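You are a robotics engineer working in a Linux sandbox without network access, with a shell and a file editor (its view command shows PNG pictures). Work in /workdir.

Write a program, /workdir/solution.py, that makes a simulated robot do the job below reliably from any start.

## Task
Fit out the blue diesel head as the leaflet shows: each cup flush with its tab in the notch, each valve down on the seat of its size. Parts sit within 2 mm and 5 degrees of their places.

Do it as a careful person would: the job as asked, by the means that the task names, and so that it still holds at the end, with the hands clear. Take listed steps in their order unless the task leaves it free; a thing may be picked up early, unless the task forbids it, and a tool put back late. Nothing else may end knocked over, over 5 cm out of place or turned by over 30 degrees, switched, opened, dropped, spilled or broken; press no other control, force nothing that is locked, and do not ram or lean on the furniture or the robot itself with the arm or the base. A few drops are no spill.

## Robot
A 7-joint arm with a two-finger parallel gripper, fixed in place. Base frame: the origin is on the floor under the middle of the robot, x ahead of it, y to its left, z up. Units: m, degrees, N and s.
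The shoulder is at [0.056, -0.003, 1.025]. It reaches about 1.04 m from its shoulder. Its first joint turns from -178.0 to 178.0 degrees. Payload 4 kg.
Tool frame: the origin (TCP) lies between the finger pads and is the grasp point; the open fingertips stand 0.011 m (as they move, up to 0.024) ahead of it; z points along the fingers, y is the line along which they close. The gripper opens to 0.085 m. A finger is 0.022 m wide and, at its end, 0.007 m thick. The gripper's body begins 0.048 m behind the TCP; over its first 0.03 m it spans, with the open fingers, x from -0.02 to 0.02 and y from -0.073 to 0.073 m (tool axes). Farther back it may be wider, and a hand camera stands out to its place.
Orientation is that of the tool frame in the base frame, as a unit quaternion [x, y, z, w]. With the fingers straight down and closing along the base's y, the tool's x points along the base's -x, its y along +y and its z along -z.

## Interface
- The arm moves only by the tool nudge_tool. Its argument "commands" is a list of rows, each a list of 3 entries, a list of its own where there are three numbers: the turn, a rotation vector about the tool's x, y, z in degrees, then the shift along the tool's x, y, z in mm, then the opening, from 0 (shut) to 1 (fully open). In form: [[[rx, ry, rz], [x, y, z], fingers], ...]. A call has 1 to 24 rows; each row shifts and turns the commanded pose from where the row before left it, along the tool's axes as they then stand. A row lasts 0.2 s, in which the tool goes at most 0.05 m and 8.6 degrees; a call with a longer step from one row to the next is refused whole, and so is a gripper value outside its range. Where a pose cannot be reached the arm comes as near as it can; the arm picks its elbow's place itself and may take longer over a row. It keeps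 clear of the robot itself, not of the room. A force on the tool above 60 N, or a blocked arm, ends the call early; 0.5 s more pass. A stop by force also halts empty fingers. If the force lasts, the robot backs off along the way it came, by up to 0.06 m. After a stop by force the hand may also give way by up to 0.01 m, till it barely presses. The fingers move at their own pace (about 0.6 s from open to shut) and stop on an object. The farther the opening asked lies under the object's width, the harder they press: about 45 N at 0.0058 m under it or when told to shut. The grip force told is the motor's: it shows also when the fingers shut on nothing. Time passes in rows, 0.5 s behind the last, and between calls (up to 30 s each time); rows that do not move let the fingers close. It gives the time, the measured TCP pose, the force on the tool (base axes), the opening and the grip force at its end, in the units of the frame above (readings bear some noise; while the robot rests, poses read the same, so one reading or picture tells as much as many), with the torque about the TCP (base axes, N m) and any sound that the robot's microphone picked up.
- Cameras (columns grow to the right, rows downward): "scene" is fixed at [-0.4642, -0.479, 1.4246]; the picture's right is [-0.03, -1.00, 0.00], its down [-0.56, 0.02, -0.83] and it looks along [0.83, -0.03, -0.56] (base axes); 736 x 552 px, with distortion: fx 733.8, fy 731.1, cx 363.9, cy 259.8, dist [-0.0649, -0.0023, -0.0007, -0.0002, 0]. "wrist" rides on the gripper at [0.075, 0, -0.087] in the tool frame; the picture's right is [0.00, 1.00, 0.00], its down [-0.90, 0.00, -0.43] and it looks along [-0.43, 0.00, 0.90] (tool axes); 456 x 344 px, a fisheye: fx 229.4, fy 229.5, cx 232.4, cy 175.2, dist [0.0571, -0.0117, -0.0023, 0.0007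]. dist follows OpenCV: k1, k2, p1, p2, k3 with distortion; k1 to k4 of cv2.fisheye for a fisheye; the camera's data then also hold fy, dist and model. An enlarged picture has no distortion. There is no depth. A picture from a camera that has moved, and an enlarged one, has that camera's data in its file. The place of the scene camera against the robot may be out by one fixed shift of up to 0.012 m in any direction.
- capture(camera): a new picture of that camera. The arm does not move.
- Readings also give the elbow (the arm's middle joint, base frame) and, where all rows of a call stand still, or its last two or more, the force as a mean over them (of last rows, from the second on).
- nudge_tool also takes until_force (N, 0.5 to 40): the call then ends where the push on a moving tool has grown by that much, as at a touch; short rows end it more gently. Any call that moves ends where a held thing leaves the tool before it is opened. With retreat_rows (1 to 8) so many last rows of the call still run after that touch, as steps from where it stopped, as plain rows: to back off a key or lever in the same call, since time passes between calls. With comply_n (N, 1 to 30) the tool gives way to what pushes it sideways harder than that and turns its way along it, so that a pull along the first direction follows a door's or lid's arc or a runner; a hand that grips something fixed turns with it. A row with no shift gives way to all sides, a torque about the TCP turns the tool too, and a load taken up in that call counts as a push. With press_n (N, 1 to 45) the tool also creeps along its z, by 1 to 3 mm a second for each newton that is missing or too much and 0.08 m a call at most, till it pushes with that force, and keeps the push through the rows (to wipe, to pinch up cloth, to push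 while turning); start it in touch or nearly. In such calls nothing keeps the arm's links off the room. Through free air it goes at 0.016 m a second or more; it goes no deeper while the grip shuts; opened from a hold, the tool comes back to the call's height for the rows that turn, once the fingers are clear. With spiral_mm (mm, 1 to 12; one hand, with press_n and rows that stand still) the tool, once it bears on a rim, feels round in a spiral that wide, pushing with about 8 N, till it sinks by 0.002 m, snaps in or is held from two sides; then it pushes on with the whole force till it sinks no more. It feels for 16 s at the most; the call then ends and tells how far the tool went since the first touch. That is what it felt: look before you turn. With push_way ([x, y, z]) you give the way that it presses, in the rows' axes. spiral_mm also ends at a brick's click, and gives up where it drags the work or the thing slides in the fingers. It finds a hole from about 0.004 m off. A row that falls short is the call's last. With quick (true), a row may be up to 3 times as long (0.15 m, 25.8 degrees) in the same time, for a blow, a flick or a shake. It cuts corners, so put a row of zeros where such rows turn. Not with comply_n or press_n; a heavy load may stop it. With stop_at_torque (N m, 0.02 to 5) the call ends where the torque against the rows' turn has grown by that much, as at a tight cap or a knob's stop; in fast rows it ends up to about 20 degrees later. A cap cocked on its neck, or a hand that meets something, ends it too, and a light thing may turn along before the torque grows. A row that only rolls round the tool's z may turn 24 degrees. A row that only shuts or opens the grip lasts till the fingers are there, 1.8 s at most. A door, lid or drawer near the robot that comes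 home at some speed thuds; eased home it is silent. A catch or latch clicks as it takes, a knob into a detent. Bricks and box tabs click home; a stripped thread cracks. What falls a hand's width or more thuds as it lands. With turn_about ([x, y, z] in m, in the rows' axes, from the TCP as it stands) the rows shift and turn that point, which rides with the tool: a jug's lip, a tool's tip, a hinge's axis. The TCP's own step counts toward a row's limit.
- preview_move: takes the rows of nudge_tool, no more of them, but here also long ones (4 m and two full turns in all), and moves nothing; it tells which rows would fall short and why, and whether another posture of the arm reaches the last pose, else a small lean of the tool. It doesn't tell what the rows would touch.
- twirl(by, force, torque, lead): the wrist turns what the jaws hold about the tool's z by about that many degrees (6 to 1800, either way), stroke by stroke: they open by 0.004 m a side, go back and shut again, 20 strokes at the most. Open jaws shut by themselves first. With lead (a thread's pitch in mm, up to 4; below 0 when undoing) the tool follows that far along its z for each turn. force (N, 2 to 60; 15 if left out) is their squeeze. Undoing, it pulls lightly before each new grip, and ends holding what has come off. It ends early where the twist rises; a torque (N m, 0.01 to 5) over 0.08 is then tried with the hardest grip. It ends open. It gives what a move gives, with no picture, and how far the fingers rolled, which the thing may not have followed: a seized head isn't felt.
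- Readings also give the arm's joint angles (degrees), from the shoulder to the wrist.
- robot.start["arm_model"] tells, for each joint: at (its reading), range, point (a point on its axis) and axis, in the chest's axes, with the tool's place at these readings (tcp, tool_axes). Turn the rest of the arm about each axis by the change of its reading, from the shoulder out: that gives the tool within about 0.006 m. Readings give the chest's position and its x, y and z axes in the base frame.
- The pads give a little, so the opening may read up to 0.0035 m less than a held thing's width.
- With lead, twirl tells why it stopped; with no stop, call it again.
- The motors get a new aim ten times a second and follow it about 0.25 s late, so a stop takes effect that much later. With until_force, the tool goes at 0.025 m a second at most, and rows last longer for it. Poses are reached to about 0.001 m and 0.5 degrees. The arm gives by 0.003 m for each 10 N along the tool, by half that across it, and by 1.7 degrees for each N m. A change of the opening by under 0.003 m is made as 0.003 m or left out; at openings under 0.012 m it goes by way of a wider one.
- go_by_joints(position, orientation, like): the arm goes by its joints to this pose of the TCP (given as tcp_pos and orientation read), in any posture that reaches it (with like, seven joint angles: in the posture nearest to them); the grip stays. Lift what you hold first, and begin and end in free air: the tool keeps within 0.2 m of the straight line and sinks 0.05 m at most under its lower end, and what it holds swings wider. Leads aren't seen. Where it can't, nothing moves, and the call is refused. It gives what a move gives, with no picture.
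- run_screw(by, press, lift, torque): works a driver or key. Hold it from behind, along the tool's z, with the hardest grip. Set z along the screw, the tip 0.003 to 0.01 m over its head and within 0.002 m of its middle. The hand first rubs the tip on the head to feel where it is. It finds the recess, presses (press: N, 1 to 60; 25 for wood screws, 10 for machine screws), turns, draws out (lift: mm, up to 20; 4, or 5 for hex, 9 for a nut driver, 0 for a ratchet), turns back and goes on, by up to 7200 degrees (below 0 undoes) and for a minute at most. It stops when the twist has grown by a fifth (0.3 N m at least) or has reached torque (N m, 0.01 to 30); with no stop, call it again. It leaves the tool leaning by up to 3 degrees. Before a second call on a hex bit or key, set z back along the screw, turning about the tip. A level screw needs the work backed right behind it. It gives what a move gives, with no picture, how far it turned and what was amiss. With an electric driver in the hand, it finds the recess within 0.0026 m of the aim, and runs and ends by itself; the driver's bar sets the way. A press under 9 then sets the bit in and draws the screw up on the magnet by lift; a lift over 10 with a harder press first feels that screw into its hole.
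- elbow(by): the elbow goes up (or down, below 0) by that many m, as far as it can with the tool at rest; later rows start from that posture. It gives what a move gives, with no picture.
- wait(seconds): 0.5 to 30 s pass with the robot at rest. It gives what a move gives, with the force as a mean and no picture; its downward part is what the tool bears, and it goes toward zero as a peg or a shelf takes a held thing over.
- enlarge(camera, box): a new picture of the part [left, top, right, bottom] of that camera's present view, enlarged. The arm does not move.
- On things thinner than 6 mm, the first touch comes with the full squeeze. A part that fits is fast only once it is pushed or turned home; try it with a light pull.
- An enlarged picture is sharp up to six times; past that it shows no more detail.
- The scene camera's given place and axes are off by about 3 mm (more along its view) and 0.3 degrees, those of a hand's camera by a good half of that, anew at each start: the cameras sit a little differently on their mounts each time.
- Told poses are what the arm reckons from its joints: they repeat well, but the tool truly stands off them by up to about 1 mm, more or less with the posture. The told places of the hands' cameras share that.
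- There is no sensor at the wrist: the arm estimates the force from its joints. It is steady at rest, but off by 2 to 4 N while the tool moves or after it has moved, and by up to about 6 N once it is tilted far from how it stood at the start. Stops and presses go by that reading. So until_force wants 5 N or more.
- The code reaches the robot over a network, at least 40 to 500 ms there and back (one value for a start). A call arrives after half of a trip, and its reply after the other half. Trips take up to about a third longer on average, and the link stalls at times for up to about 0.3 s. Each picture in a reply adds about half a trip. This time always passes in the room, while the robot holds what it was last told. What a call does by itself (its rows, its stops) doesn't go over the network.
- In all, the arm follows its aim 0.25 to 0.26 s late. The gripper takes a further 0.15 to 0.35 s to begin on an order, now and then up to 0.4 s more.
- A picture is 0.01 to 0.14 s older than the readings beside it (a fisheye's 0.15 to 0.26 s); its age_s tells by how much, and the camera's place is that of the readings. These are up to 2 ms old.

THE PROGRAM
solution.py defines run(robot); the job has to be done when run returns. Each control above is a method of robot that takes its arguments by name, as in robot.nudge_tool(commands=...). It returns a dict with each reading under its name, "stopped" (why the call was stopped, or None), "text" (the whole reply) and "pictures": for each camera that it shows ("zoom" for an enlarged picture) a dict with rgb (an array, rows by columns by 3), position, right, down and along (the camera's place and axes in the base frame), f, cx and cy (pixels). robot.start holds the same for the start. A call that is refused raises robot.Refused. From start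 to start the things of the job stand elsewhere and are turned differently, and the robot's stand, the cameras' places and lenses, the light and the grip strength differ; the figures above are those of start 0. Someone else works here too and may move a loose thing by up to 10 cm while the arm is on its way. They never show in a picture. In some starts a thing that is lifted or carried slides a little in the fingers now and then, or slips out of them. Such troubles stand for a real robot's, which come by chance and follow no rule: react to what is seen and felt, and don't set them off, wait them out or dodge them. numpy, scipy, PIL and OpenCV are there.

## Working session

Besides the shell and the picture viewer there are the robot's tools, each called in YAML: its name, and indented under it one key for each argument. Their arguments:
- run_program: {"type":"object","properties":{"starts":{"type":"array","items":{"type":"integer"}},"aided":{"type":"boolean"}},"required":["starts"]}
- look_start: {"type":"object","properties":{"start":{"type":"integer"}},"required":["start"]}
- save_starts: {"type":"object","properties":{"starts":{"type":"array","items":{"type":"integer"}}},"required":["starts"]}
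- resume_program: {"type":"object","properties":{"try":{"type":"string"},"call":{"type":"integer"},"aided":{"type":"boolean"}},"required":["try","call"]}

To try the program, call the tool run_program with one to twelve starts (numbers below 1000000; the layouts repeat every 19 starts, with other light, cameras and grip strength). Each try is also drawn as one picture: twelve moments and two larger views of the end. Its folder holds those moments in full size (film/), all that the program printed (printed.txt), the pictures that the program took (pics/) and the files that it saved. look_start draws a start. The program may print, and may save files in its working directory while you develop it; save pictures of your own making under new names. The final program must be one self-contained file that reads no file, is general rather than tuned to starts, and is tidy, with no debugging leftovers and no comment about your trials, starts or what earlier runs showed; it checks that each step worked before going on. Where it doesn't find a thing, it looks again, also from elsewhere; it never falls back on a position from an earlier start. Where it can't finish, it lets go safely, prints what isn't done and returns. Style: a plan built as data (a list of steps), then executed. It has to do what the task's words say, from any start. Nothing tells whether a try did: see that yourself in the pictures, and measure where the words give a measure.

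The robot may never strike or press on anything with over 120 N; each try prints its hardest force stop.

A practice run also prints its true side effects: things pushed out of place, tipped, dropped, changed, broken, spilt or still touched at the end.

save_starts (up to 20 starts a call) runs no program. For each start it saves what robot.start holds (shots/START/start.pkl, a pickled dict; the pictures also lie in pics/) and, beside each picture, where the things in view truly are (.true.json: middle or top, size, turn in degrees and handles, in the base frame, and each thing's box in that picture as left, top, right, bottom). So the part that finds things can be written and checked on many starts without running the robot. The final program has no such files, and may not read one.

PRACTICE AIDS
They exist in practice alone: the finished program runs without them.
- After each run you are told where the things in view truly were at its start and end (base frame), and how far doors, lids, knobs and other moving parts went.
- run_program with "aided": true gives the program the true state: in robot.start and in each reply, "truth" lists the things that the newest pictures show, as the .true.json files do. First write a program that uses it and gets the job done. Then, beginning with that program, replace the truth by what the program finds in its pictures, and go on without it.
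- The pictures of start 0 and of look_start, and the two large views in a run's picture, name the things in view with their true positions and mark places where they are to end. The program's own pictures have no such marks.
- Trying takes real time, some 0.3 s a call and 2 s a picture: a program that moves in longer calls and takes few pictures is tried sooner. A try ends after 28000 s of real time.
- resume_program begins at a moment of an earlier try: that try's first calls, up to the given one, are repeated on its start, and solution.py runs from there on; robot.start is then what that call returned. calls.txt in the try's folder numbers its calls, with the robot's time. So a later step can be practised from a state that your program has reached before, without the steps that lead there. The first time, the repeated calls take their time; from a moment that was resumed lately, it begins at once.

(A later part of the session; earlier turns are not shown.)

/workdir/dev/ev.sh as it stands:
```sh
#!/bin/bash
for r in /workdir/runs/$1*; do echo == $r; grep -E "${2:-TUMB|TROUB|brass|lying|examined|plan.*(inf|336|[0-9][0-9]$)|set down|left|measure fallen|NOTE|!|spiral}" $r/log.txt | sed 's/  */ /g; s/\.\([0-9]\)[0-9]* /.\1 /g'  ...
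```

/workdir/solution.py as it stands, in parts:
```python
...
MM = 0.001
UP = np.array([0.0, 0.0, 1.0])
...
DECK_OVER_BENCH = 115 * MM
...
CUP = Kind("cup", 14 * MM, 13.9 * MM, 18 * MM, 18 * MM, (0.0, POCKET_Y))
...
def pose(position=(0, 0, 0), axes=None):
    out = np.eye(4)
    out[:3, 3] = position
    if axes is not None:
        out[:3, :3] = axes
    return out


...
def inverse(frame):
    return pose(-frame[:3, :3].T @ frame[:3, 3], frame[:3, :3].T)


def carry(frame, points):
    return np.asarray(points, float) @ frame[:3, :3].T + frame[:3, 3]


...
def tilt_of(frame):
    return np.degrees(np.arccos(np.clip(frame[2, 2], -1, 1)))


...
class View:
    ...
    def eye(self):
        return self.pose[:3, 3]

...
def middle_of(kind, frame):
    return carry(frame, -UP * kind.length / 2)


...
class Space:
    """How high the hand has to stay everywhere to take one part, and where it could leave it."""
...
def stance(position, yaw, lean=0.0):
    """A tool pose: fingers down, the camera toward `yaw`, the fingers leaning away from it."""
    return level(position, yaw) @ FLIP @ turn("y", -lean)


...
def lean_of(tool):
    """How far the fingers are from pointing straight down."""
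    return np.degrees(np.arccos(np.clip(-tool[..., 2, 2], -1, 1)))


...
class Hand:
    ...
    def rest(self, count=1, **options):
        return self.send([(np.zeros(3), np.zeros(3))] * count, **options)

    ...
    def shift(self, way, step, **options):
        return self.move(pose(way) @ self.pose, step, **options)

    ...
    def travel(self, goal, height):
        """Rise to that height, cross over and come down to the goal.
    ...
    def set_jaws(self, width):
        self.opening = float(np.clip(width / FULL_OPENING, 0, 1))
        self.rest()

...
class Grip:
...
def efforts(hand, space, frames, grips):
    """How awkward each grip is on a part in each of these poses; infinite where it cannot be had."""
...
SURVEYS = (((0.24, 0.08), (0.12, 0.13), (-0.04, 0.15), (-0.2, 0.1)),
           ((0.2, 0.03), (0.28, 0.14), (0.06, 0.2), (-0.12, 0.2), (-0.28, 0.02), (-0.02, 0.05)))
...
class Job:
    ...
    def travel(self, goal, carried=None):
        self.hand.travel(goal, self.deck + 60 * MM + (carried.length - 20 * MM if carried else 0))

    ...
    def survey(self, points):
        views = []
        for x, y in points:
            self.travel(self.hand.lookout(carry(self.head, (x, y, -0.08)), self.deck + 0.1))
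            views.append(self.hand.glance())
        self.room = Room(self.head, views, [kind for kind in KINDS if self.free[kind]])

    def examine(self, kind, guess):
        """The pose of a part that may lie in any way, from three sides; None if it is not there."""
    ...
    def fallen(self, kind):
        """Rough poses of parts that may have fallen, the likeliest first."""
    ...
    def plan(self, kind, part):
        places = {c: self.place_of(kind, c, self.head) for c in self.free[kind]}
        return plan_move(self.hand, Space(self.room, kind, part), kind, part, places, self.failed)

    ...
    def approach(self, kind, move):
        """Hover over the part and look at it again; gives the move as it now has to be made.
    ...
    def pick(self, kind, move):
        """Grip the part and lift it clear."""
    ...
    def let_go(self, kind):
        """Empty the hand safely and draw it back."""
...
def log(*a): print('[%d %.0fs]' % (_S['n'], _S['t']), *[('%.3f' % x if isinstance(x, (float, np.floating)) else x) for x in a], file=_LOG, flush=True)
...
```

run_program:
  starts: [105,109]

```text
start 105: the program ran to its end; ended at 554 s after 374 calls; force stops 0; side effects: none; picture: runs/029_start105/film.png
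truly, at the start (base frame, m): large intake valve middle [0.303, -0.478, 0.795], turned -144.0 degrees; small exhaust valve middle [0.347, -0.445, 0.795], turned -144.0 degrees; precombustion cup middle [0.161, -0.555, 0.749], turned -105.0 degrees; large intake valve middle [0.315, -0.402, 0.795], turned -144.0 degrees; small exhaust valve middle [0.259, -0.511, 0.795], turned -144.0 degrees; precombustion cup middle [0.122, -0.593, 0.749], turned -152.0 degrees; large intake valve middle [0.227, -0.467, 0.795], turned -144.0 degrees; small exhaust valve middle [0.271, -0.435, 0.795], turned -144.0 degrees; precombustion cup middle [0.073, -0.638, 0.749], turned -44.0 degrees; valve block middle [0.287, -0.456, 0.76], turned -144.0 degrees
truly, at the end (base frame, m): large intake valve middle [0.347, -0.618, 0.806], turned -176.0 degrees; small exhaust valve middle [0.263, -0.702, 0.806], turned 175.0 degrees; precombustion cup middle [0.305, -0.602, 0.846], turned -134.0 degrees; large intake valve middle [0.29, -0.674, 0.806], turned -179.0 degrees; small exhaust valve middle [0.376, -0.589, 0.806], turned -140.0 degrees; precombustion cup middle [0.362, -0.545, 0.846], turned -136.0 degrees; large intake valve middle [0.404, -0.561, 0.806], turned 110.0 degrees; small exhaust valve middle [0.319, -0.645, 0.806], turned -178.0 degrees; precombustion cup middle [0.248, -0.658, 0.846], turned -133.0 degrees; leaflet middle [0.448, -0.752, 0.873], turned -133.0 degrees; valve block middle [0.287, -0.456, 0.76], turned -144.0 degrees
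cup: it is not where it was seen; trying again
All cups and valves are fitted.

start 109: the program ran to its end; ended at 567 s after 364 calls; force stops 0; side effects: none; picture: runs/029_start109/film.png
truly, at the start (base frame, m): large intake valve middle [0.36, -0.432, 0.795], turned -134.0 degrees; small exhaust valve middle [0.398, -0.393, 0.795], turned -134.0 degrees; precombustion cup middle [0.229, -0.549, 0.749], turned -112.0 degrees; large intake valve middle [0.36, -0.355, 0.795], turned -134.0 degrees; small exhaust valve middle [0.321, -0.472, 0.795], turned -134.0 degrees; precombustion cup middle [0.127, -0.715, 0.749], turned 179.0 degrees; large intake valve middle [0.283, -0.434, 0.795], turned -134.0 degrees; small exhaust valve middle [0.321, -0.395, 0.795], turned -134.0 degrees; precombustion cup middle [0.133, -0.581, 0.749], turned -95.0 degrees; valve block middle [0.341, -0.414, 0.76], turned -134.0 degrees
truly, at the end (base frame, m): large intake valve middle [0.403, -0.561, 0.806], turned -37.0 degrees; small exhaust valve middle [0.376, -0.589, 0.806], turned -164.0 degrees; precombustion cup middle [0.248, -0.658, 0.846], turned -135.0 degrees; large intake valve middle [0.291, -0.674, 0.806], turned 177.0 degrees; small exhaust valve middle [0.263, -0.702, 0.806], turned -151.0 degrees; precombustion cup middle [0.361, -0.545, 0.846], turned -135.0 degrees; large intake valve middle [0.347, -0.618, 0.806], turned 10.0 degrees; small exhaust valve middle [0.32, -0.645, 0.806], turned -144.0 degrees; precombustion cup middle [0.305, -0.602, 0.846], turned -135.0 degrees; leaflet middle [0.476, -0.725, 0.873], turned -137.0 degrees; valve block middle [0.341, -0.414, 0.76], turned -134.0 degrees
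All cups and valves are fitted.
```

```bash
cd /workdir; cat > dev/exp_tight.py <<'E'

def tumble(job, kind, seed):
    hand = job.hand
    rng = np.random.default_rng(int(abs(job.robot.start["pictures"]["scene"]["f"]) * 1000) + seed)
    for _ in range(4):
        try:
            job.survey(SURVEYS[0])
            parts = job.room.upright[kind]
            if not parts: return
            move = job.approach(kind, min((job.plan(kind, p) for p in parts), key=lambda m: m.cost))
            job.pick(kind, move)
            where = rng.choice(['side', 'side', 'side', 'end', 'block'])
            space = Space(job.room, kind, move.part)
            for _ in range(3000):
                x, y = dict(side=(rng.uniform(-0.15, -0.02), rng.uniform(0.074, 0.09)), end=(rng.uniform(-0.18, -0.165), rng.uniform(0.02, 0.06)),
                            block=(rng.uniform(0.0, 0.05), rng.uniform(0.14, 0.19)))[where]
                at = carry(job.head, (x, y, -DECK_OVER_BENCH + rng.uniform(0.03, 0.04 + _ * 0.0001)))
                tool = stance(at, rng.uniform(0, 360), rng.choice([-1, 1]) * rng.uniform(25, 50)) @ inverse(pose(middle_of(kind, job.held)))
                if efforts(hand, space, [tool], [Grip(np.eye(4), 0.028, 0)])[0, 0] < 45: break
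            else:
                job.let_go(kind); continue
            job.travel(tool, kind)
            hand.set_jaws(0.04); job.held = None
            hand.rest(5)
            hand.shift(UP * 0.04, 0.02)
            log("TUMBLED", where, carry(inverse(job.head), at) / MM, lean_of(tool))
            return
        except Trouble as t:
            log("TROUBLE in tumble", t); job.let_go(kind)
PLAN = PLAN[:3] + [step for n in range(3) for step in [("tumble", tumble, (CUP, n)), ("fit", fit_fallen := Job.fit, (CUP,))]]
_moves = Job.moves
def moves(self, kind):
    wanted = len(self.free[kind]); keep = self.room.upright[kind]
    if len(keep) < wanted:
        for guess in self.fallen(kind)[:2]:
            part = self.examine(kind, guess)
            if part is not None:
                log("AT", carry(inverse(self.head), middle_of(kind, part)) / MM, tilt_of(part))
                yield self.plan(kind, part)
    yield from _moves(self, kind)
Job.moves = moves
E
cat src/[a-z]_*.py dev/exp_tight.py > solution.py; python3 -m py_compile solution.py
```

```text
  File "solution.py", line 1720
    PLAN = PLAN[:3] + [step for n in range(3) for step in [("tumble", tumble, (CUP, n)), ("fit", fit_fallen := Job.fit, (CUP,))]]
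                                                                                                 ^^^^^^^^^^^^^^^^^^^^^
SyntaxError: assignment expression cannot be used in a comprehension iterable expression
```

run_program:
  starts: [0,1,2,3]
  aided: true

```text
start 0: the program crashed; ended at 0 s after 0 calls; force stops 0; side effects: none; picture: runs/030_start0/film.png
truly, at the start (base frame, m): large intake valve middle [0.329, -0.446, 0.795], turned -139.0 degrees; small exhaust valve middle [0.371, -0.41, 0.795], turned -139.0 degrees; precombustion cup middle [0.206, -0.569, 0.749], turned -86.0 degrees; large intake valve middle [0.335, -0.369, 0.795], turned -139.0 degrees; small exhaust valve middle [0.287, -0.482, 0.795], turned -139.0 degrees; precombustion cup middle [0.156, -0.616, 0.749], turned -154.0 degrees; large intake valve middle [0.252, -0.441, 0.795], turned -139.0 degrees; small exhaust valve middle [0.294, -0.405, 0.795], turned -139.0 degrees; precombustion cup middle [0.136, -0.787, 0.749], turned -68.0 degrees; valve block middle [0.311, -0.426, 0.76], turned -139.0 degrees
truly, at the end (base frame, m): large intake valve middle [0.329, -0.446, 0.795], turned -139.0 degrees; small exhaust valve middle [0.371, -0.41, 0.795], turned -139.0 degrees; precombustion cup middle [0.206, -0.569, 0.749], turned -86.0 degrees; large intake valve middle [0.335, -0.369, 0.795], turned -139.0 degrees; small exhaust valve middle [0.287, -0.482, 0.795], turned -139.0 degrees; precombustion cup middle [0.156, -0.616, 0.749], turned -154.0 degrees; large intake valve middle [0.252, -0.441, 0.795], turned -139.0 degrees; small exhaust valve middle [0.294, -0.405, 0.795], turned -139.0 degrees; precombustion cup middle [0.136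, -0.787, 0.749], turned -68.0 degrees; valve block middle [0.311, -0.426, 0.76], turned -139.0 degrees
Traceback (most recent call last):
  File "solution.py", line 1720
    PLAN = PLAN[:3] + [step for n in range(3) for step in [("tumble", tumble, (CUP, n)), ("fit", fit_fallen := Job.fit, (CUP,))]]
                                                                                                 ^^^^^^^^^^^^^^^^^^^^^
SyntaxError: assignment expression cannot be used in a comprehension iterable expression

start 1: the program crashed; ended at 0 s after 0 calls; force stops 0; side effects: none; picture: runs/030_start1/film.png
truly, at the start (base frame, m): large intake valve middle [0.302, -0.47, 0.795], turned -142.0 degrees; small exhaust valve middle [0.346, -0.436, 0.795], turned -142.0 degrees; precombustion cup middle [0.191, -0.549, 0.749], turned -96.0 degrees; large intake valve middle [0.313, -0.394, 0.795], turned -142.0 degrees; small exhaust valve middle [0.259, -0.504, 0.795], turned -142.0 degrees; precombustion cup middle [0.129, -0.698, 0.749], turned -133.0 degrees; large intake valve middle [0.226, -0.461, 0.795], turned -142.0 degrees; small exhaust valve middle [0.269, -0.427, 0.795], turned -142.0 degrees; precombustion cup middle [0.135, -0.632, 0.749], turned -72.0 degrees; valve block middle [0.286, -0.449, 0.76], turned -142.0 degrees
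truly, at the end (base frame, m): large intake valve middle [0.302, -0.47, 0.795], turned -142.0 degrees; small exhaust valve middle [0.346, -0.436, 0.795], turned -142.0 degrees; precombustion cup middle [0.191, -0.549, 0.749], turned -96.0 degrees; large intake valve middle [0.313, -0.394, 0.795], turned -142.0 degrees; small exhaust valve middle [0.259, -0.504, 0.795], turned -142.0 degrees; precombustion cup middle [0.129, -0.698, 0.749], turned -133.0 degrees; large intake valve middle [0.226, -0.461, 0.795], turned -142.0 degrees; small exhaust valve middle [0.269, -0.427, 0.795], turned -142.0 degrees; precombustion cup middle [0.135, -0.632, 0.749], turned -72.0 degrees; valve block middle [0.286, -0.449, 0.76], turned -142.0 degrees
Traceback (most recent call last):
  File "solution.py", line 1720
    PLAN = PLAN[:3] + [step for n in range(3) for step in [("tumble", tumble, (CUP, n)), ("fit", fit_fallen := Job.fit, (CUP,))]]
                                                                                                 ^^^^^^^^^^^^^^^^^^^^^
SyntaxError: assignment expression cannot be used in a comprehension iterable expression

start 2: the program crashed; ended at 0 s after 0 calls; force stops 0; side effects: none; picture: runs/030_start2/film.png
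truly, at the start (base frame, m): large intake valve middle [0.36, -0.432, 0.795], turned -137.0 degrees; small exhaust valve middle [0.4, -0.395, 0.795], turned -137.0 degrees; precombustion cup middle [0.243, -0.532, 0.749], turned -79.0 degrees; large intake valve middle [0.363, -0.355, 0.795], turned -137.0 degrees; small exhaust valve middle [0.32, -0.47, 0.795], turned -137.0 degrees; precombustion cup middle [0.201, -0.573, 0.749], turned -130.0 degrees; large intake valve middle [0.283, -0.431, 0.795], turned -137.0 degrees; small exhaust valve middle [0.323, -0.393, 0.795], turned -137.0 degrees; precombustion cup middle [0.16, -0.739, 0.749], turned -80.0 degrees
truly, at the end (base frame, m): large intake valve middle [0.36, -0.432, 0.795], turned -137.0 degrees; small exhaust valve middle [0.4, -0.395, 0.795], turned -137.0 degrees; precombustion cup middle [0.243, -0.532, 0.749], turned -79.0 degrees; large intake valve middle [0.363, -0.355, 0.795], turned -137.0 degrees; small exhaust valve middle [0.32, -0.47, 0.795], turned -137.0 degrees; precombustion cup middle [0.201, -0.573, 0.749], turned -130.0 degrees; large intake valve middle [0.283, -0.431, 0.795], turned -137.0 degrees; small exhaust valve middle [0.323, -0.393, 0.795], turned -137.0 degrees; precombustion cup middle [0.16, -0.739, 0.749], turned -80.0 degrees
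Traceback (most recent call last):
  File "solution.py", line 1720
    PLAN = PLAN[:3] + [step for n in range(3) for step in [("tumble", tumble, (CUP, n)), ("fit", fit_fallen := Job.fit, (CUP,))]]
                                                                                                 ^^^^^^^^^^^^^^^^^^^^^
SyntaxError: assignment expression cannot be used in a comprehension iterable expression

start 3: the program crashed; ended at 0 s after 0 calls; force stops 0; side effects: none; picture: runs/030_start3/film.png
truly, at the start (base frame, m): large intake valve middle [0.325, -0.438, 0.795], turned -133.0 degrees; small exhaust valve middle [0.362, -0.397, 0.795], turned -133.0 degrees; precombustion cup middle [0.18, -0.526, 0.749], turned -81.0 degrees; large intake valve middle [0.323, -0.361, 0.795], turned -133.0 degrees; small exhaust valve middle [0.287, -0.478, 0.795], turned -133.0 degrees; precombustion cup middle [0.119, -0.568, 0.749], turned -144.0 degrees; large intake valve middle [0.248, -0.441, 0.795], turned -133.0 degrees; small exhaust valve middle [0.285, -0.401, 0.795], turned -133.0 degrees; precombustion cup middle [0.097, -0.677, 0.749], turned -42.0 degrees; valve block middle [0.305, -0.419, 0.76], turned -133.0 degrees
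truly, at the end (base frame, m): large intake valve middle [0.325, -0.438, 0.795], turned -133.0 degrees; small exhaust valve middle [0.362, -0.397, 0.795], turned -133.0 degrees; precombustion cup middle [0.18, -0.526, 0.749], turned -81.0 degrees; large intake valve middle [0.323, -0.361, 0.795], turned -133.0 degrees; small exhaust valve middle [0.287, -0.478, 0.795], turned -133.0 degrees; precombustion cup middle [0.119, -0.568, 0.749], turned -144.0 degrees; large intake valve middle [0.248, -0.441, 0.795], turned -133.0 degrees; small exhaust valve middle [0.285, -0.401, 0.795], turned -133.0 degrees; precombustion cup middle [0.097, -0.677, 0.749], turned -42.0 degrees; valve block middle [0.305, -0.419, 0.76], turned -133.0 degrees
Traceback (most recent call last):
  File "solution.py", line 1720
    PLAN = PLAN[:3] + [step for n in range(3) for step in [("tumble", tumble, (CUP, n)), ("fit", fit_fallen := Job.fit, (CUP,))]]
                                                                                                 ^^^^^^^^^^^^^^^^^^^^^
SyntaxError: assignment expression cannot be used in a comprehension iterable expression
```

```bash
cd /workdir; sed -i 's/fit_fallen := Job.fit/Job.fit/' dev/exp_tight.py; cat src/[a-z]_*.py dev/exp_tight.py > solution.py; python3 -m py_compile solution.py && echo ok
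```

```text
ok
```

run_program:
  starts: [0,1,2,3]
  aided: true

```text
start 0: the program ran to its end; ended at 427 s after 217 calls; force stops 0; side effects: none; picture: runs/031_start0/film.png
truly, at the start (base frame, m): large intake valve middle [0.329, -0.446, 0.795], turned -139.0 degrees; small exhaust valve middle [0.371, -0.41, 0.795], turned -139.0 degrees; precombustion cup middle [0.206, -0.569, 0.749], turned -86.0 degrees; large intake valve middle [0.335, -0.369, 0.795], turned -139.0 degrees; small exhaust valve middle [0.287, -0.482, 0.795], turned -139.0 degrees; precombustion cup middle [0.156, -0.616, 0.749], turned -154.0 degrees; large intake valve middle [0.252, -0.441, 0.795], turned -139.0 degrees; small exhaust valve middle [0.294, -0.405, 0.795], turned -139.0 degrees; precombustion cup middle [0.136, -0.787, 0.749], turned -68.0 degrees; valve block middle [0.311, -0.426, 0.76], turned -139.0 degrees
truly, at the end (base frame, m): large intake valve middle [0.329, -0.446, 0.795], turned -139.0 degrees; small exhaust valve middle [0.371, -0.41, 0.795], turned -139.0 degrees; precombustion cup middle [0.248, -0.658, 0.846], turned -134.0 degrees; large intake valve middle [0.335, -0.369, 0.795], turned -139.0 degrees; small exhaust valve middle [0.287, -0.482, 0.795], turned -139.0 degrees; precombustion cup middle [0.362, -0.545, 0.846], turned -137.0 degrees; large intake valve middle [0.252, -0.441, 0.795], turned -139.0 degrees; small exhaust valve middle [0.294, -0.405, 0.795], turned -139.0 degrees; precombustion cup middle [0.305, -0.602, 0.846], turned -137.0 degrees; leaflet middle [0.46, -0.75, 0.873], turned -137.0 degrees; valve block middle [0.311, -0.426, 0.76], turned -139.0 degrees
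cup: the arm was stopped on its way: stopped in row 12: the held thing left the tool; the commanded pose is now the measured one; trying again
All cups and valves are fitted.

start 1: the program ran to its end; ended at 890 s after 438 calls; force stops 0; side effects: diesel cup on the floor; picture: runs/031_start1/film.png
truly, at the start (base frame, m): large intake valve middle [0.302, -0.47, 0.795], turned -142.0 degrees; small exhaust valve middle [0.346, -0.436, 0.795], turned -142.0 degrees; precombustion cup middle [0.191, -0.549, 0.749], turned -96.0 degrees; large intake valve middle [0.313, -0.394, 0.795], turned -142.0 degrees; small exhaust valve middle [0.259, -0.504, 0.795], turned -142.0 degrees; precombustion cup middle [0.129, -0.698, 0.749], turned -133.0 degrees; large intake valve middle [0.226, -0.461, 0.795], turned -142.0 degrees; small exhaust valve middle [0.269, -0.427, 0.795], turned -142.0 degrees; precombustion cup middle [0.135, -0.632, 0.749], turned -72.0 degrees; valve block middle [0.286, -0.449, 0.76], turned -142.0 degrees
truly, at the end (base frame, m): large intake valve middle [0.303, -0.469, 0.795], turned -142.0 degrees; small exhaust valve middle [0.347, -0.435, 0.795], turned -142.0 degrees; precombustion cup middle [0.248, -0.658, 0.846], turned -134.0 degrees; large intake valve middle [0.313, -0.393, 0.795], turned -142.0 degrees; small exhaust valve middle [0.26, -0.503, 0.795], turned -142.0 degrees; precombustion cup middle [0.305, -0.602, 0.846], turned -132.0 degrees; large intake valve middle [0.227, -0.461, 0.795], turned -142.0 degrees; small exhaust valve middle [0.27, -0.427, 0.795], turned -142.0 degrees; precombustion cup middle [-0.587, -0.252, 0.014], turned 18.0 degrees; stubby screwdriver middle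 [-0.074, -0.81, 0.756], turned -127.0 degrees; screw block middle [-0.014, -0.87, 0.747], turned -135.0 degrees; gear block middle [0.043, -0.926, 0.755], turned -135.0 degrees; new gear middle [0.019, -0.95, 0.778], turned -135.0 degrees; valve block middle [0.287, -0.448, 0.76], turned -142.0 degrees; leaflet middle [0.444, -0.767, 0.873], turned -136.0 degrees
cup: it is not between the fingers; trying again
Stopped at 'fit': no cup was found that the hand can take.
Not done: fit.

start 2: the program ran to its end; ended at 916 s after 408 calls; force stops 0; side effects: none; picture: runs/031_start2/film.png
truly, at the start (base frame, m): large intake valve middle [0.36, -0.432, 0.795], turned -137.0 degrees; small exhaust valve middle [0.4, -0.395, 0.795], turned -137.0 degrees; precombustion cup middle [0.243, -0.532, 0.749], turned -79.0 degrees; large intake valve middle [0.363, -0.355, 0.795], turned -137.0 degrees; small exhaust valve middle [0.32, -0.47, 0.795], turned -137.0 degrees; precombustion cup middle [0.201, -0.573, 0.749], turned -130.0 degrees; large intake valve middle [0.283, -0.431, 0.795], turned -137.0 degrees; small exhaust valve middle [0.323, -0.393, 0.795], turned -137.0 degrees; precombustion cup middle [0.16, -0.739, 0.749], turned -80.0 degrees
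truly, at the end (base frame, m): large intake valve middle [0.36, -0.432, 0.795], turned -137.0 degrees; small exhaust valve middle [0.4, -0.395, 0.795], turned -137.0 degrees; precombustion cup middle [0.248, -0.658, 0.846], turned -133.0 degrees; large intake valve middle [0.363, -0.355, 0.795], turned -137.0 degrees; small exhaust valve middle [0.32, -0.47, 0.795], turned -137.0 degrees; precombustion cup middle [0.361, -0.545, 0.846], turned -138.0 degrees; large intake valve middle [0.283, -0.431, 0.795], turned -137.0 degrees; small exhaust valve middle [0.323, -0.393, 0.795], turned -137.0 degrees; precombustion cup middle [0.305, -0.602, 0.846], turned -135.0 degrees; leaflet middle [0.472, -0.734, 0.873], turned -136.0 degrees; valve block middle [0.342, -0.413, 0.76], turned -137.0 degrees
All cups and valves are fitted.

start 3: the program ran to its end; ended at 752 s after 367 calls; force stops 0; side effects: none; picture: runs/031_start3/film.png
truly, at the start (base frame, m): large intake valve middle [0.325, -0.438, 0.795], turned -133.0 degrees; small exhaust valve middle [0.362, -0.397, 0.795], turned -133.0 degrees; precombustion cup middle [0.18, -0.526, 0.749], turned -81.0 degrees; large intake valve middle [0.323, -0.361, 0.795], turned -133.0 degrees; small exhaust valve middle [0.287, -0.478, 0.795], turned -133.0 degrees; precombustion cup middle [0.119, -0.568, 0.749], turned -144.0 degrees; large intake valve middle [0.248, -0.441, 0.795], turned -133.0 degrees; small exhaust valve middle [0.285, -0.401, 0.795], turned -133.0 degrees; precombustion cup middle [0.097, -0.677, 0.749], turned -42.0 degrees; valve block middle [0.305, -0.419, 0.76], turned -133.0 degrees
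truly, at the end (base frame, m): large intake valve middle [0.325, -0.438, 0.795], turned -133.0 degrees; small exhaust valve middle [0.362, -0.397, 0.795], turned -133.0 degrees; precombustion cup middle [0.305, -0.602, 0.846], turned -130.0 degrees; large intake valve middle [0.323, -0.361, 0.795], turned -133.0 degrees; small exhaust valve middle [0.287, -0.478, 0.795], turned -133.0 degrees; precombustion cup middle [0.362, -0.545, 0.846], turned -138.0 degrees; large intake valve middle [0.248, -0.441, 0.795], turned -133.0 degrees; small exhaust valve middle [0.285, -0.401, 0.795], turned -133.0 degrees; precombustion cup middle [0.249, -0.658, 0.846], turned -132.0 degrees; leaflet middle [0.485, -0.724, 0.873], turned -136.0 degrees; valve block middle [0.305, -0.419, 0.76], turned -133.0 degrees; new gear middle [0.066, -0.903, 0.778], turned -135.0 degrees; gear block middle [0.043, -0.926, 0.755], turned -135.0 degrees; screw block middle [-0.014, -0.87, 0.747], turned -135.0 degrees; new gear middle [0.019, -0.95, 0.778], turned -135.0 degrees; stubby screwdriver middle [-0.074, -0.81, 0.756], turned -127.0 degrees
All cups and valves are fitted.
```

```bash
cd /workdir; dev/ev.sh 031 "TUMB|TROUB|AT |examined|plan.*[1-9][0-9]+$|set down|NOTE|!|spiral" 200 | sed 's/yaw \(-\?[0-9]*\)\.[0-9]/yaw \1/g'
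```

```text
== /workdir/runs/031_start0
[38 78s] TUMBLED block [ 19.3 165.4 -84.96] 36.102
[48 97s] plan [ 226.3 -484.0 757.89] yaw -40 tilt 0.0 cost 122.2 31.7 grip 474 20.0 0.0 lean 45.0 swing -48.5 420
[78 147s] plan [ 228.2 -483.5 757.89] yaw -50 tilt 0.0 cost 120.8 31.7 grip 474 20.0 0.0 lean 45.0 swing -48.6 420
[78 147s] plan [ 137.6 -785.0 757.89] yaw -160 tilt 0.0 cost 89.6 5.1 grip 100 0.6 0.0 lean 24.0 swing -53.4 420
[81 164s] plan [ 154.7 -789.6 757.89] yaw -155 tilt 0.0 cost 187.4 103.1 grip 474 72.0 0.0 lean 30.0 swing -19.7 420
[93 182s] examined cup [ 172.9 -789.6 761.83] yaw -9 tilt 60.2 middle [ 165.4 -787.3 757.37] x [ 0.4 -0.0 -0.87] 0.2 TRUE [0.195, -0.798, 0.749] yaw -59 tilt 0 top 0.758
[93 182s] TROUBLE in tumble it is not where it was seen
[103 200s] plan [ 228.0 -483.1 757.89] yaw -50 tilt 0.0 cost 120.8 31.7 grip 474 20.0 0.0 lean 45.0 swing -48.6 420
[103 200s] plan [ 196.8 -797.0 757.89] yaw -150 tilt 0.0 cost 113.0 24.8 grip 474 20.0 0.0 lean 45.0 swing -114.1 420
[114 234s] TUMBLED block [ 13.3 146.4 -84.74] 33.805
[122 245s] plan [ 228.2 -482.3 757.89] yaw -50 tilt 0.0 cost 160.7 71.7 grip 474 60.0 0.0 lean 45.0 swing -49.8 420
[153 297s] plan [ 227.5 -482.5 757.89] yaw -50 tilt 0.0 cost 121.2 31.7 grip 474 20.0 0.0 lean 45.0 swing -48.6 420
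[168 338s] TUMBLED block [ 24.3 149.7 -79.67] 35.666
[177 354s] plan [ 246.3 -508.3 757.89] yaw 100 tilt 0.0 cost 129.1 41.8 grip 474 32.0 0.0 lean 30.0 swing -63.4 420
[184 378s] NOTE nudge_tool ['heard: thud', 'stopped in row 12: the held thing left the tool; the commanded pose is now the measured one']
[184 378s] TROUBLE the arm was stopped on its way: stopped in row 12: the held thing left the tool; the commanded pose is now the measured one
== /workdir/runs/031_start1
[37 81s] TUMBLED block [ 1.0 153.2 -49.35] 43.093
[55 114s] examined cup [ 206. -523.4 754.23] yaw 7 tilt 89.9 middle [ 204.8 -514.4 754.22] x [0.4 0.0 0.91] 0.7 TRUE [0.204, -0.514, 0.756] yaw -172 tilt 90 top 0.776
[55 114s] AT [ -10.9 159.8 -100.53] 89.983
[55 114s] plan [ 206. -523.4 754.23] yaw 7 tilt 89.9 cost 194.8 83.1 grip 489 51.0 0.0 lean 0.0 swing 111.9 420
[61 135s] TROUBLE it is not between the fingers
[81 170s] examined cup [ 210.1 -521.6 754.42] yaw 37 tilt 89.9 middle [ 204.7 -514.4 754.41] x [0.3 0.2 0.91] 0.7 TRUE [0.204, -0.514, 0.756] yaw -143 tilt 90 top 0.776
[81 170s] AT [ -11. 159.9 -100.34] 89.969
[81 170s] plan [ 210.1 -521.6 754.42] yaw 37 tilt 89.9 cost 138.3 27.4 grip 463 0 0.0 lean 6.0 swing -65.2 420
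[90 200s] set down [ 48.4 -676.3 755.26] yaw -144 tilt 90.0 for [ 48.1 -676.5 753.74] yaw -30 tilt 90.0 [1.3, 0.9, 0.8] 0.0 TRUE [0.056, -0.68, 0.756] yaw 61 tilt 90 top 0.772
[112 238s] examined cup [ 51.6 -672.3 754.64] yaw 60 tilt 89.8 middle [ 59.4 -676.7 754.61] x [0.1 0.2 0.95] 0.8 TRUE [0.058, -0.676, 0.756] yaw 61 tilt 90 top 0.775
[112 238s] AT [-228.4 147.3 -100.01] 89.833
[112 238s] plan [ 51.6 -672.3 754.64] yaw 60 tilt 89.8 cost 96.5 11.7 grip 252 0 0.0 lean 54.8 swing 84.3 420
[124 279s] set down [ 55.4 -681.6 757.1 ] yaw 150 tilt 0.0 for [ 55.9 -681.0 757.74] yaw 150 tilt 0.0 [-1.0, -0.4, -0.5] 0.0 TRUE [0.054, -0.681, 0.749] yaw -120 tilt 1 top 0.758
[184 393s] TUMBLED block [ 4. 153.1 -70.75] 39.963
[202 426s] examined cup [ 193.3 -527.7 738.32] yaw -117 tilt 179.9 middle [ 193.3 -527.7 747.32] x [-0.4 -0.8 -0. ] 0.8 TRUE [0.191, -0.529, 0.749] yaw 153 tilt 180 top 0.758
[202 426s] AT [ -28.4 158.6 -107.42] 179.950
[202 426s] plan [ 193.3 -527.7 738.32] yaw -117 tilt 179.9 cost 220.6 15.7 grip 499 5.0 0.0 lean 30.0 swing -33.6 420
[213 459s] set down [ 63.7 -682. 749.89] yaw -77 tilt 90.2 for [ 63.6 -683.0 753.74] yaw 150 tilt 90.0 [-0.2, 0.7, 2.3] 0.0 TRUE [0.054, -0.677, 0.756] yaw -120 tilt 90 top 0.772
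[234 495s] examined cup [ 64.0 -679.9 754.32] yaw 56 tilt 90.4 middle [ 56.1 -675.6 754.39] x [0.0 0.0 0.99] 0.8 TRUE [0.055, -0.676, 0.756] yaw -120 tilt 90 top 0.774
[234 495s] AT [-229.9 150.5 -100.23] 90.462
[234 495s] plan [ 64.0 -679.9 754.32] yaw 56 tilt 90.4 cost 109.7 9.1 grip 456 0 0.0 lean 6.0 swing 149.7 420
[246 533s] set down [ 48.6 -677.3 754.52] yaw -160 tilt 90.3 for [ 48.1 -676.5 753.74] yaw -30 tilt 90.0 [-0.7, -0.6, 0.1] 0.0 TRUE [0.056, -0.681, 0.756] yaw 60 tilt 90 top 0.772
[266 564s] examined cup [ 48.6 -678.6 755.43] yaw -120 tilt 90.0 middle [ 56.4 -683.1 755.44] x [-0.0 -0.1 0.99] 0.8 TRUE [0.055, -0.684, 0.756] yaw 60 tilt 90 top 0.775
[266 564s] AT [-235.0 145.0 -99.17] 90.094
[307 650s] NOTE nudge_tool ['heard: thud, thud, thud, thud']
[308 652s] NOTE nudge_tool ['heard: thud']
[308 652s] TUMBLED block [ 3.6 161.1 -64.85] 37.501
[325 679s] examined cup [ 198.4 -473.7 743.18] yaw -41 tilt 116.1 middle [ 204.8 -468.8 747.14] x [ 0.7 -0.6 -0.35] 0.3 TRUE [0.227, -0.461, 0.795] yaw -142 tilt 0 top 0.844
[334 696s] examined cup [ -57.7 -780.8 755. ] yaw -64 tilt 89.7 middle [ -49.7 -776.8 754.96] x [ 0.1 -0.3 -0.91] 0.4 TRUE [-0.074, -0.81, 0.756] yaw -127 tilt 0 top 0.773
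[343 710s] examined cup [ 263.8 -528.3 767.66] yaw -134 tilt 84.8 middle [ 258.3 -521.2 766.85] x [-0.3 -0.3 -0.84] 0.3 TRUE [0.26, -0.503, 0.795] yaw -142 tilt 0 top 0.844
[352 725s] examined cup [ 339.2 -368.2 747.81] yaw 131 tilt 116.7 middle [ 332.8 -373.1 751.86] x [-0.6 0.7 -0.12] 0.2 TRUE [0.313, -0.393, 0.795] yaw -142 tilt 0 top 0.844
[361 741s] examined cup [ 370. -436.8 756.98] yaw 35 tilt 149.0 middle [ 371.0 -432.3 764.7 ] x [ 0.7 0.5 -0.41] 0.2 TRUE [0.347, -0.435, 0.795] yaw -142 tilt 0 top 0.844
[371 760s] examined cup [ -70.7 -813.6 747.12] yaw -176 tilt 117.0 middle [ -68.3 -806.0 751.21] x [-0.8 -0.0 0.58] 0.4 TRUE [-0.074, -0.81, 0.756] yaw -127 tilt 0 top 0.773
[392 802s] examined cup [ 264.3 -528.8 765.85] yaw -134 tilt 84.4 middle [ 258.8 -521.7 764.97] x [-0.4 -0.4 -0.8 ] 0.3 TRUE [0.26, -0.503, 0.795] yaw -142 tilt 0 top 0.844
[401 818s] examined cup [ -56.2 -782.5 759.12] yaw 115 tilt 89.7 middle [ -48.1 -778.7 759.08] x [-0.3 0.7 -0.5 ] 0.4 TRUE [-0.074, -0.81, 0.756] yaw -127 tilt 0 top 0.773
[410 834s] examined cup [ 343.4 -371.6 768.49] yaw -172 tilt 65.9 middle [ 336.9 -376.6 764.81] x [-0.4 -0.0 0.89] 0.4 TRUE [0.313, -0.393, 0.795] yaw -142 tilt 0 top 0.844
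[419 850s] examined cup [ 312.4 -478.0 761.27] yaw -66 tilt 121.5 middle [ 317.1 -484.0 765.97] x [ 0.2 -0.4 -0.84] 0.2 TRUE [0.303, -0.469, 0.795] yaw -142 tilt 0 top 0.844
[428 866s] examined cup [ 198.2 -473.8 750.31] yaw -46 tilt 95.1 middle [ 205.3 -468.3 751.1 ] x [ 0.4 -0.5 -0.71] 0.3 TRUE [0.227, -0.461, 0.795] yaw -142 tilt 0 top 0.844
[437 883s] examined cup [ -71.3 -814.3 746.42] yaw -165 tilt 116.1 middle [ -68.7 -806.7 750.39] x [-0.6 -0.1 0.74] 0.4 TRUE [-0.074, -0.81, 0.756] yaw -127 tilt 0 top 0.773
== /workdir/runs/031_start2
[37 84s] TUMBLED block [ 41.9 168.1 -84.83] 38.403
[46 102s] plan [ 247.5 -472.8 758.21] yaw -40 tilt 0.0 cost 112.0 27.4 grip 475 20.0 0.0 lean 7.0 swing -67.4 420
[61 140s] spiral 8.3 [1.8, 0.8, 0.8] [ 0.0 1.3 -8.38] stopped in row 4: it sank and bears again, or is held from two sides; the commanded pose is now the measured one
[76 160s] plan [ 247.3 -473.7 758.21] yaw -40 tilt 0.0 cost 110.6 26.6 grip 474 20.0 0.0 lean 0.0 swing -71.5 420
[90 204s] TUMBLED block [ 47.8 161.0 -83.28] 27.869
[107 232s] examined cup [ 150.9 -503.7 738.71] yaw -117 tilt 179.8 middle [ 150.9 -503.7 747.71] x [-0.4 -0.8 -0. ] 0.9 TRUE [0.151, -0.505, 0.749] yaw 153 tilt 180 top 0.758
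[107 232s] AT [ -39.4 204.0 -107.65] 179.875
[107 232s] plan [ 150.9 -503.7 738.71] yaw -117 tilt 179.8 cost 207.7 6.5 grip 390 0 0.0 lean 35.0 swing -27.3 420
[117 266s] set down [ 63.8 -681.7 750.81] yaw -15 tilt 90.2 for [ 63.6 -681.0 754.21] yaw 150 tilt 90.0 [2.4, 2.8, 2.4] 0.0 TRUE [0.055, -0.676, 0.756] yaw -120 tilt 90 top 0.772
[138 302s] examined cup [ 62.4 -679.6 754.38] yaw 56 tilt 90.4 middle [ 54.7 -675.1 754.46] x [0.0 0.1 0.99] 0.8 TRUE [0.056, -0.674, 0.756] yaw -120 tilt 90 top 0.774
[138 302s] AT [-228.4 150.4 -100.95] 90.483
[138 302s] plan [ 62.4 -679.6 754.38] yaw 56 tilt 90.4 cost 109.9 9.4 grip 456 0 0.0 lean 8.9 swing 147.6 420
[149 340s] set down [ 144.7 -579.4 754.49] yaw 26 tilt 89.7 for [ 144.3 -579.0 754.21] yaw 0 tilt 90.0 [1.8, 0.8, -1.7] 0.0 TRUE [0.154, -0.58, 0.756] yaw 90 tilt 89 top 0.773
[169 373s] examined cup [ 143.5 -577.4 754.57] yaw 83 tilt 88.2 middle [ 152.5 -577.4 754.3 ] x [0.0 0.2 0.97] 0.9 TRUE [0.154, -0.577, 0.756] yaw 91 tilt 88 top 0.775
[169 373s] AT [ -90.2 150.6 -101.03] 88.270
[169 373s] plan [ 143.5 -577.4 754.57] yaw 83 tilt 88.2 cost 99.2 14.3 grip 258 0 0.0 lean 53.3 swing 107.2 420
[181 416s] set down [ 55.8 -676.3 759.47] yaw 149 tilt 0.2 for [ 55.8 -676.5 758.21] yaw 150 tilt 0.0 [2.4, 1.2, 1.9] 0.0 TRUE [0.055, -0.676, 0.749] yaw -120 tilt 0 top 0.758
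[193 436s] plan [ 247.6 -473.5 758.21] yaw -40 tilt 0.0 cost 112.0 27.4 grip 476 20.0 0.0 lean 7.0 swing -67.4 420
[229 502s] plan [ 246.9 -473.3 758.21] yaw -40 tilt 0.0 cost 112.4 27.4 grip 476 20.0 0.0 lean 7.0 swing -67.3 420
[242 542s] TUMBLED block [ 24.3 149.7 -79.67] 35.666
[260 577s] examined cup [ 266.0 -472.4 748.51] yaw 135 tilt 140.1 middle [ 262.4 -476.9 755.42] x [-0.7 0.7 0.08] 0.9 TRUE [0.261, -0.475, 0.756] yaw 41 tilt 140 top 0.773
[260 577s] AT [ 58.5 144.4 -99.81] 140.130
[260 577s] plan [ 266.0 -472.4 748.51] yaw 135 tilt 140.1 cost 359.8 50.4 grip 474 38.6 0.0 lean 45.0 swing -50.8 420
[271 614s] set down [ 79.7 -654.7 738.97] yaw 150 tilt 179.5 for [ 78.3 -654.0 740.21] yaw 150 tilt 180.0 [0.2, 2.8, -0.3] 0.0 TRUE [0.077, -0.654, 0.749] yaw 62 tilt 179 top 0.758
[291 647s] examined cup [ 77.6 -656.0 738.7 ] yaw 153 tilt 179.8 middle [ 77.6 -656.0 747.7 ] x [-0.8 0.4 0. ] 0.9 TRUE [0.077, -0.654, 0.749] yaw 62 tilt 180 top 0.758
[291 647s] AT [-198.8 147.7 -107.69] 179.860
[291 647s] plan [ 77.6 -656.0 738.7 ] yaw 153 tilt 179.8 cost 221.0 11.8 grip 401 0 0.0 lean 54.8 swing 85.4 420
[302 687s] set down [ 121.2 -624.4 754.45] yaw -144 tilt 89.9 for [ 121.1 -623.5 754.21] yaw 150 tilt 90.0 [0.7, 2.0, 0.9] 0.0 TRUE [0.112, -0.619, 0.756] yaw -120 tilt 90 top 0.772
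[323 722s] examined cup [ 118.7 -624.9 754.6 ] yaw -113 tilt 90.7 middle [ 110.9 -620.2 754.72] x [-0.0 -0.1 0.99] 0.8 TRUE [0.112, -0.62, 0.756] yaw -121 tilt 90 top 0.774
[323 722s] AT [-149.9 149.6 -100.65] 90.773
[323 722s] plan [ 118.7 -624.9 754.6 ] yaw -113 tilt 90.7 cost 126.4 9.2 grip 456 0 0.0 lean 6.0 swing 145.8 420
[334 760s] set down [ 139.9 -587.4 754.94] yaw 133 tilt 90.1 for [ 139.3 -586.5 754.21] yaw 0 tilt 90.0 [1.0, 1.4, 0.2] 0.0 TRUE [0.149, -0.587, 0.756] yaw 90 tilt 89 top 0.773
[354 793s] examined cup [ 146.1 -567.7 751.32] yaw -177 tilt 94.1 middle [ 145.7 -576.7 751.97] x [-0.6 -0.0 -0.74] 0.2 TRUE [0.149, -0.555, 0.753] yaw -90 tilt 90 top 0.774
[363 809s] examined cup [ 138.5 -556.7 754.33] yaw 90 tilt 89.8 middle [ 147.5 -556.7 754.3 ] x [-0. 0.7 -0.71] 0.8 TRUE [0.149, -0.555, 0.753] yaw -90 tilt 90 top 0.774
[363 809s] AT [ -79.1 168.9 -101.05] 89.803
[363 809s] plan [ 138.5 -556.7 754.33] yaw 90 tilt 89.8 cost 135.0 36.3 grip 577 32.0 0.0 lean 30.0 swing -81.4 420
[373 842s] set down [ 81.2 -651.8 758.1 ] yaw -59 tilt 0.2 for [ 80.8 -651.5 758.21] yaw -60 tilt 0.0 [0.9, 3.4, 2.1] 0.0 TRUE [0.083, -0.654, 0.749] yaw 27 tilt 1 top 0.758
== /workdir/runs/031_start3
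[37 82s] TUMBLED block [ 19.3 165.4 -84.96] 36.102
[47 102s] plan [ 222.6 -483.8 757.75] yaw -10 tilt 0.0 cost 131.9 42.1 grip 474 32.0 0.0 lean 30.0 swing -52.8 420
[62 149s] spiral 7.8 [-0.4, -0.8, 3.3] [-0.3 0.7 -7.86] stopped in row 4: it sank and bears again, or is held from two sides; the commanded pose is now the measured one
[77 168s] plan [ 223.2 -483.7 757.75] yaw -10 tilt 0.0 cost 131.9 42.1 grip 474 32.0 0.0 lean 30.0 swing -52.8 420
[90 203s] TUMBLED block [ 13.3 146.4 -84.74] 33.805
[107 231s] examined cup [ 286.1 -533.0 754.48] yaw -47 tilt 89.6 middle [ 279.5 -539.1 754.41] x [ 0.4 -0.5 -0.71] 0.8 TRUE [0.281, -0.539, 0.753] yaw 132 tilt 90 top 0.774
[107 231s] AT [ 27.1 89.1 -100.23] 89.605
[107 231s] plan [ 286.1 -533.0 754.48] yaw -47 tilt 89.6 cost inf inf grip 0 1.3 0.0 lean 84.9 swing 75.0 420
[116 245s] examined cup [ -43.3 -773.5 756.74] yaw -62 tilt 88.3 middle [ -51.4 -777.5 756.47] x [ 0.4 -0.8 -0.21] 0.4 TRUE [-0.074, -0.81, 0.756] yaw -127 tilt 0 top 0.773
[116 245s] plan [ 223.9 -483.7 757.75] yaw -10 tilt 0.0 cost 122.3 32.0 grip 474 20.0 0.0 lean 45.0 swing -40.8 420
[126 283s] set down [ 91.3 -643.1 757.32] yaw -90 tilt 0.2 for [ 91.3 -642.6 757.75] yaw -90 tilt 0.0 [-3.5, 1.0, 2.6] 0.0 TRUE [0.091, -0.645, 0.749] yaw 0 tilt 0 top 0.758
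[147 317s] examined cup [ 90.9 -643.9 757.91] yaw -90 tilt 0.1 middle [ 90.9 -643.9 748.91] x [-0. -1. 0.] 0.9 TRUE [0.091, -0.645, 0.749] yaw 0 tilt 0 top 0.758
[147 317s] AT [-180.3 148.3 -105.89] 0.167
[197 403s] examined cup [ 286.3 -532.9 754.21] yaw -47 tilt 89.7 middle [ 279.6 -539.0 754.18] x [ 0.4 -0.5 -0.71] 0.7 TRUE [0.281, -0.539, 0.753] yaw 132 tilt 90 top 0.774
[197 403s] AT [ 27.3 89.0 -100.46] 89.794
[197 403s] plan [ 286.3 -532.9 754.21] yaw -47 tilt 89.7 cost inf inf grip 0 1.3 0.0 lean 85.0 swing 76.0 420
[206 418s] examined cup [ -43.3 -773.4 755.96] yaw -61 tilt 87.6 middle [ -51.3 -777.5 755.59] x [ 0.4 -0.8 -0.41] 0.4 TRUE [-0.074, -0.81, 0.756] yaw -127 tilt 0 top 0.773
[215 433s] examined cup [ 286.4 -532.9 754.3 ] yaw -47 tilt 89.8 middle [ 279.7 -539.0 754.27] x [ 0.4 -0.5 -0.71] 0.8 TRUE [0.281, -0.539, 0.753] yaw 132 tilt 90 top 0.774
[215 433s] plan [ 286.4 -532.9 754.3 ] yaw -47 tilt 89.8 cost 433.8 138.0 grip 475 61.2 0.0 lean 0.0 swing -157.9 420
[227 467s] set down [ 130.5 -614.8 754.32] yaw -150 tilt 90.1 for [ 130.8 -615.3 753.75] yaw -150 tilt 90.0 [-0.8, -0.6, 5.9] 0.0 TRUE [0.124, -0.608, 0.753] yaw 29 tilt 90 top 0.772
[248 503s] examined cup [ 125.3 -619.7 754.46] yaw -150 tilt 91.0 middle [ 120.7 -611.9 754.62] x [-0.6 -0.3 -0.67] 0.8 TRUE [0.119, -0.611, 0.753] yaw 30 tilt 90 top 0.774
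[248 503s] AT [-136.6 149.8 -100.15] 91.003
[248 503s] plan [ 125.3 -619.7 754.46] yaw -150 tilt 91.0 cost 231.3 22.6 grip 505 15.4 0.0 lean 45.0 swing -56.6 420
[257 532s] set down [ 91.5 -652.0 754.46] yaw 179 tilt 89.6 for [ 91.3 -651.6 753.75] yaw 180 tilt 90.0 [0.8, 2.2, 2.3] 0.0 TRUE [0.089, -0.643, 0.756] yaw -164 tilt 80 top 0.777
[277 563s] examined cup [ 89.4 -652.9 754.29] yaw 178 tilt 92.5 middle [ 89.8 -643.9 754.69] x [-0.9 0.0 0.41] 0.7 TRUE [0.088, -0.642, 0.755] yaw 177 tilt 90 top 0.774
[277 563s] AT [-181.0 149.0 -100.11] 92.555
[277 563s] plan [ 89.4 -652.9 754.29] yaw 178 tilt 92.5 cost 115.9 14.3 grip 454 0 0.0 lean 56.1 swing 107.9 420
[292 605s] set down [ 84.1 -640.1 754.62] yaw -57 tilt 89.9 for [ 84.8 -640.1 753.75] yaw 0 tilt 90.0 [-0.2, -0.2, 2.7] 0.0 TRUE [0.093, -0.64, 0.756] yaw 90 tilt 89 top 0.773
[312 636s] examined cup [ 83.7 -637.9 754.27] yaw 89 tilt 89.9 middle [ 92.7 -637.9 754.26] x [0. 0.2 0.97] 0.8 TRUE [0.093, -0.637, 0.756] yaw 90 tilt 90 top 0.775
[312 636s] AT [-174.7 151.2 -100.53] 89.967
[312 636s] plan [ 83.7 -637.9 754.27] yaw 89 tilt 89.9 cost 101.0 14.6 grip 258 0 0.0 lean 55.0 swing 110.9 420
[324 678s] set down [ 58.8 -674.9 758.39] yaw 150 tilt 0.2 for [ 58.8 -675.1 757.75] yaw 150 tilt 0.0 [-0.9, 0.5, 3.1] 0.0 TRUE [0.057, -0.675, 0.749] yaw -122 tilt 2 top 0.759
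[351 730s] spiral 7.9 [-0.3, -1.0, 2.0] [-0.3 0.1 -7.93] stopped in row 4: it sank and bears again, or is held from two sides; the commanded pose is now the measured one
```

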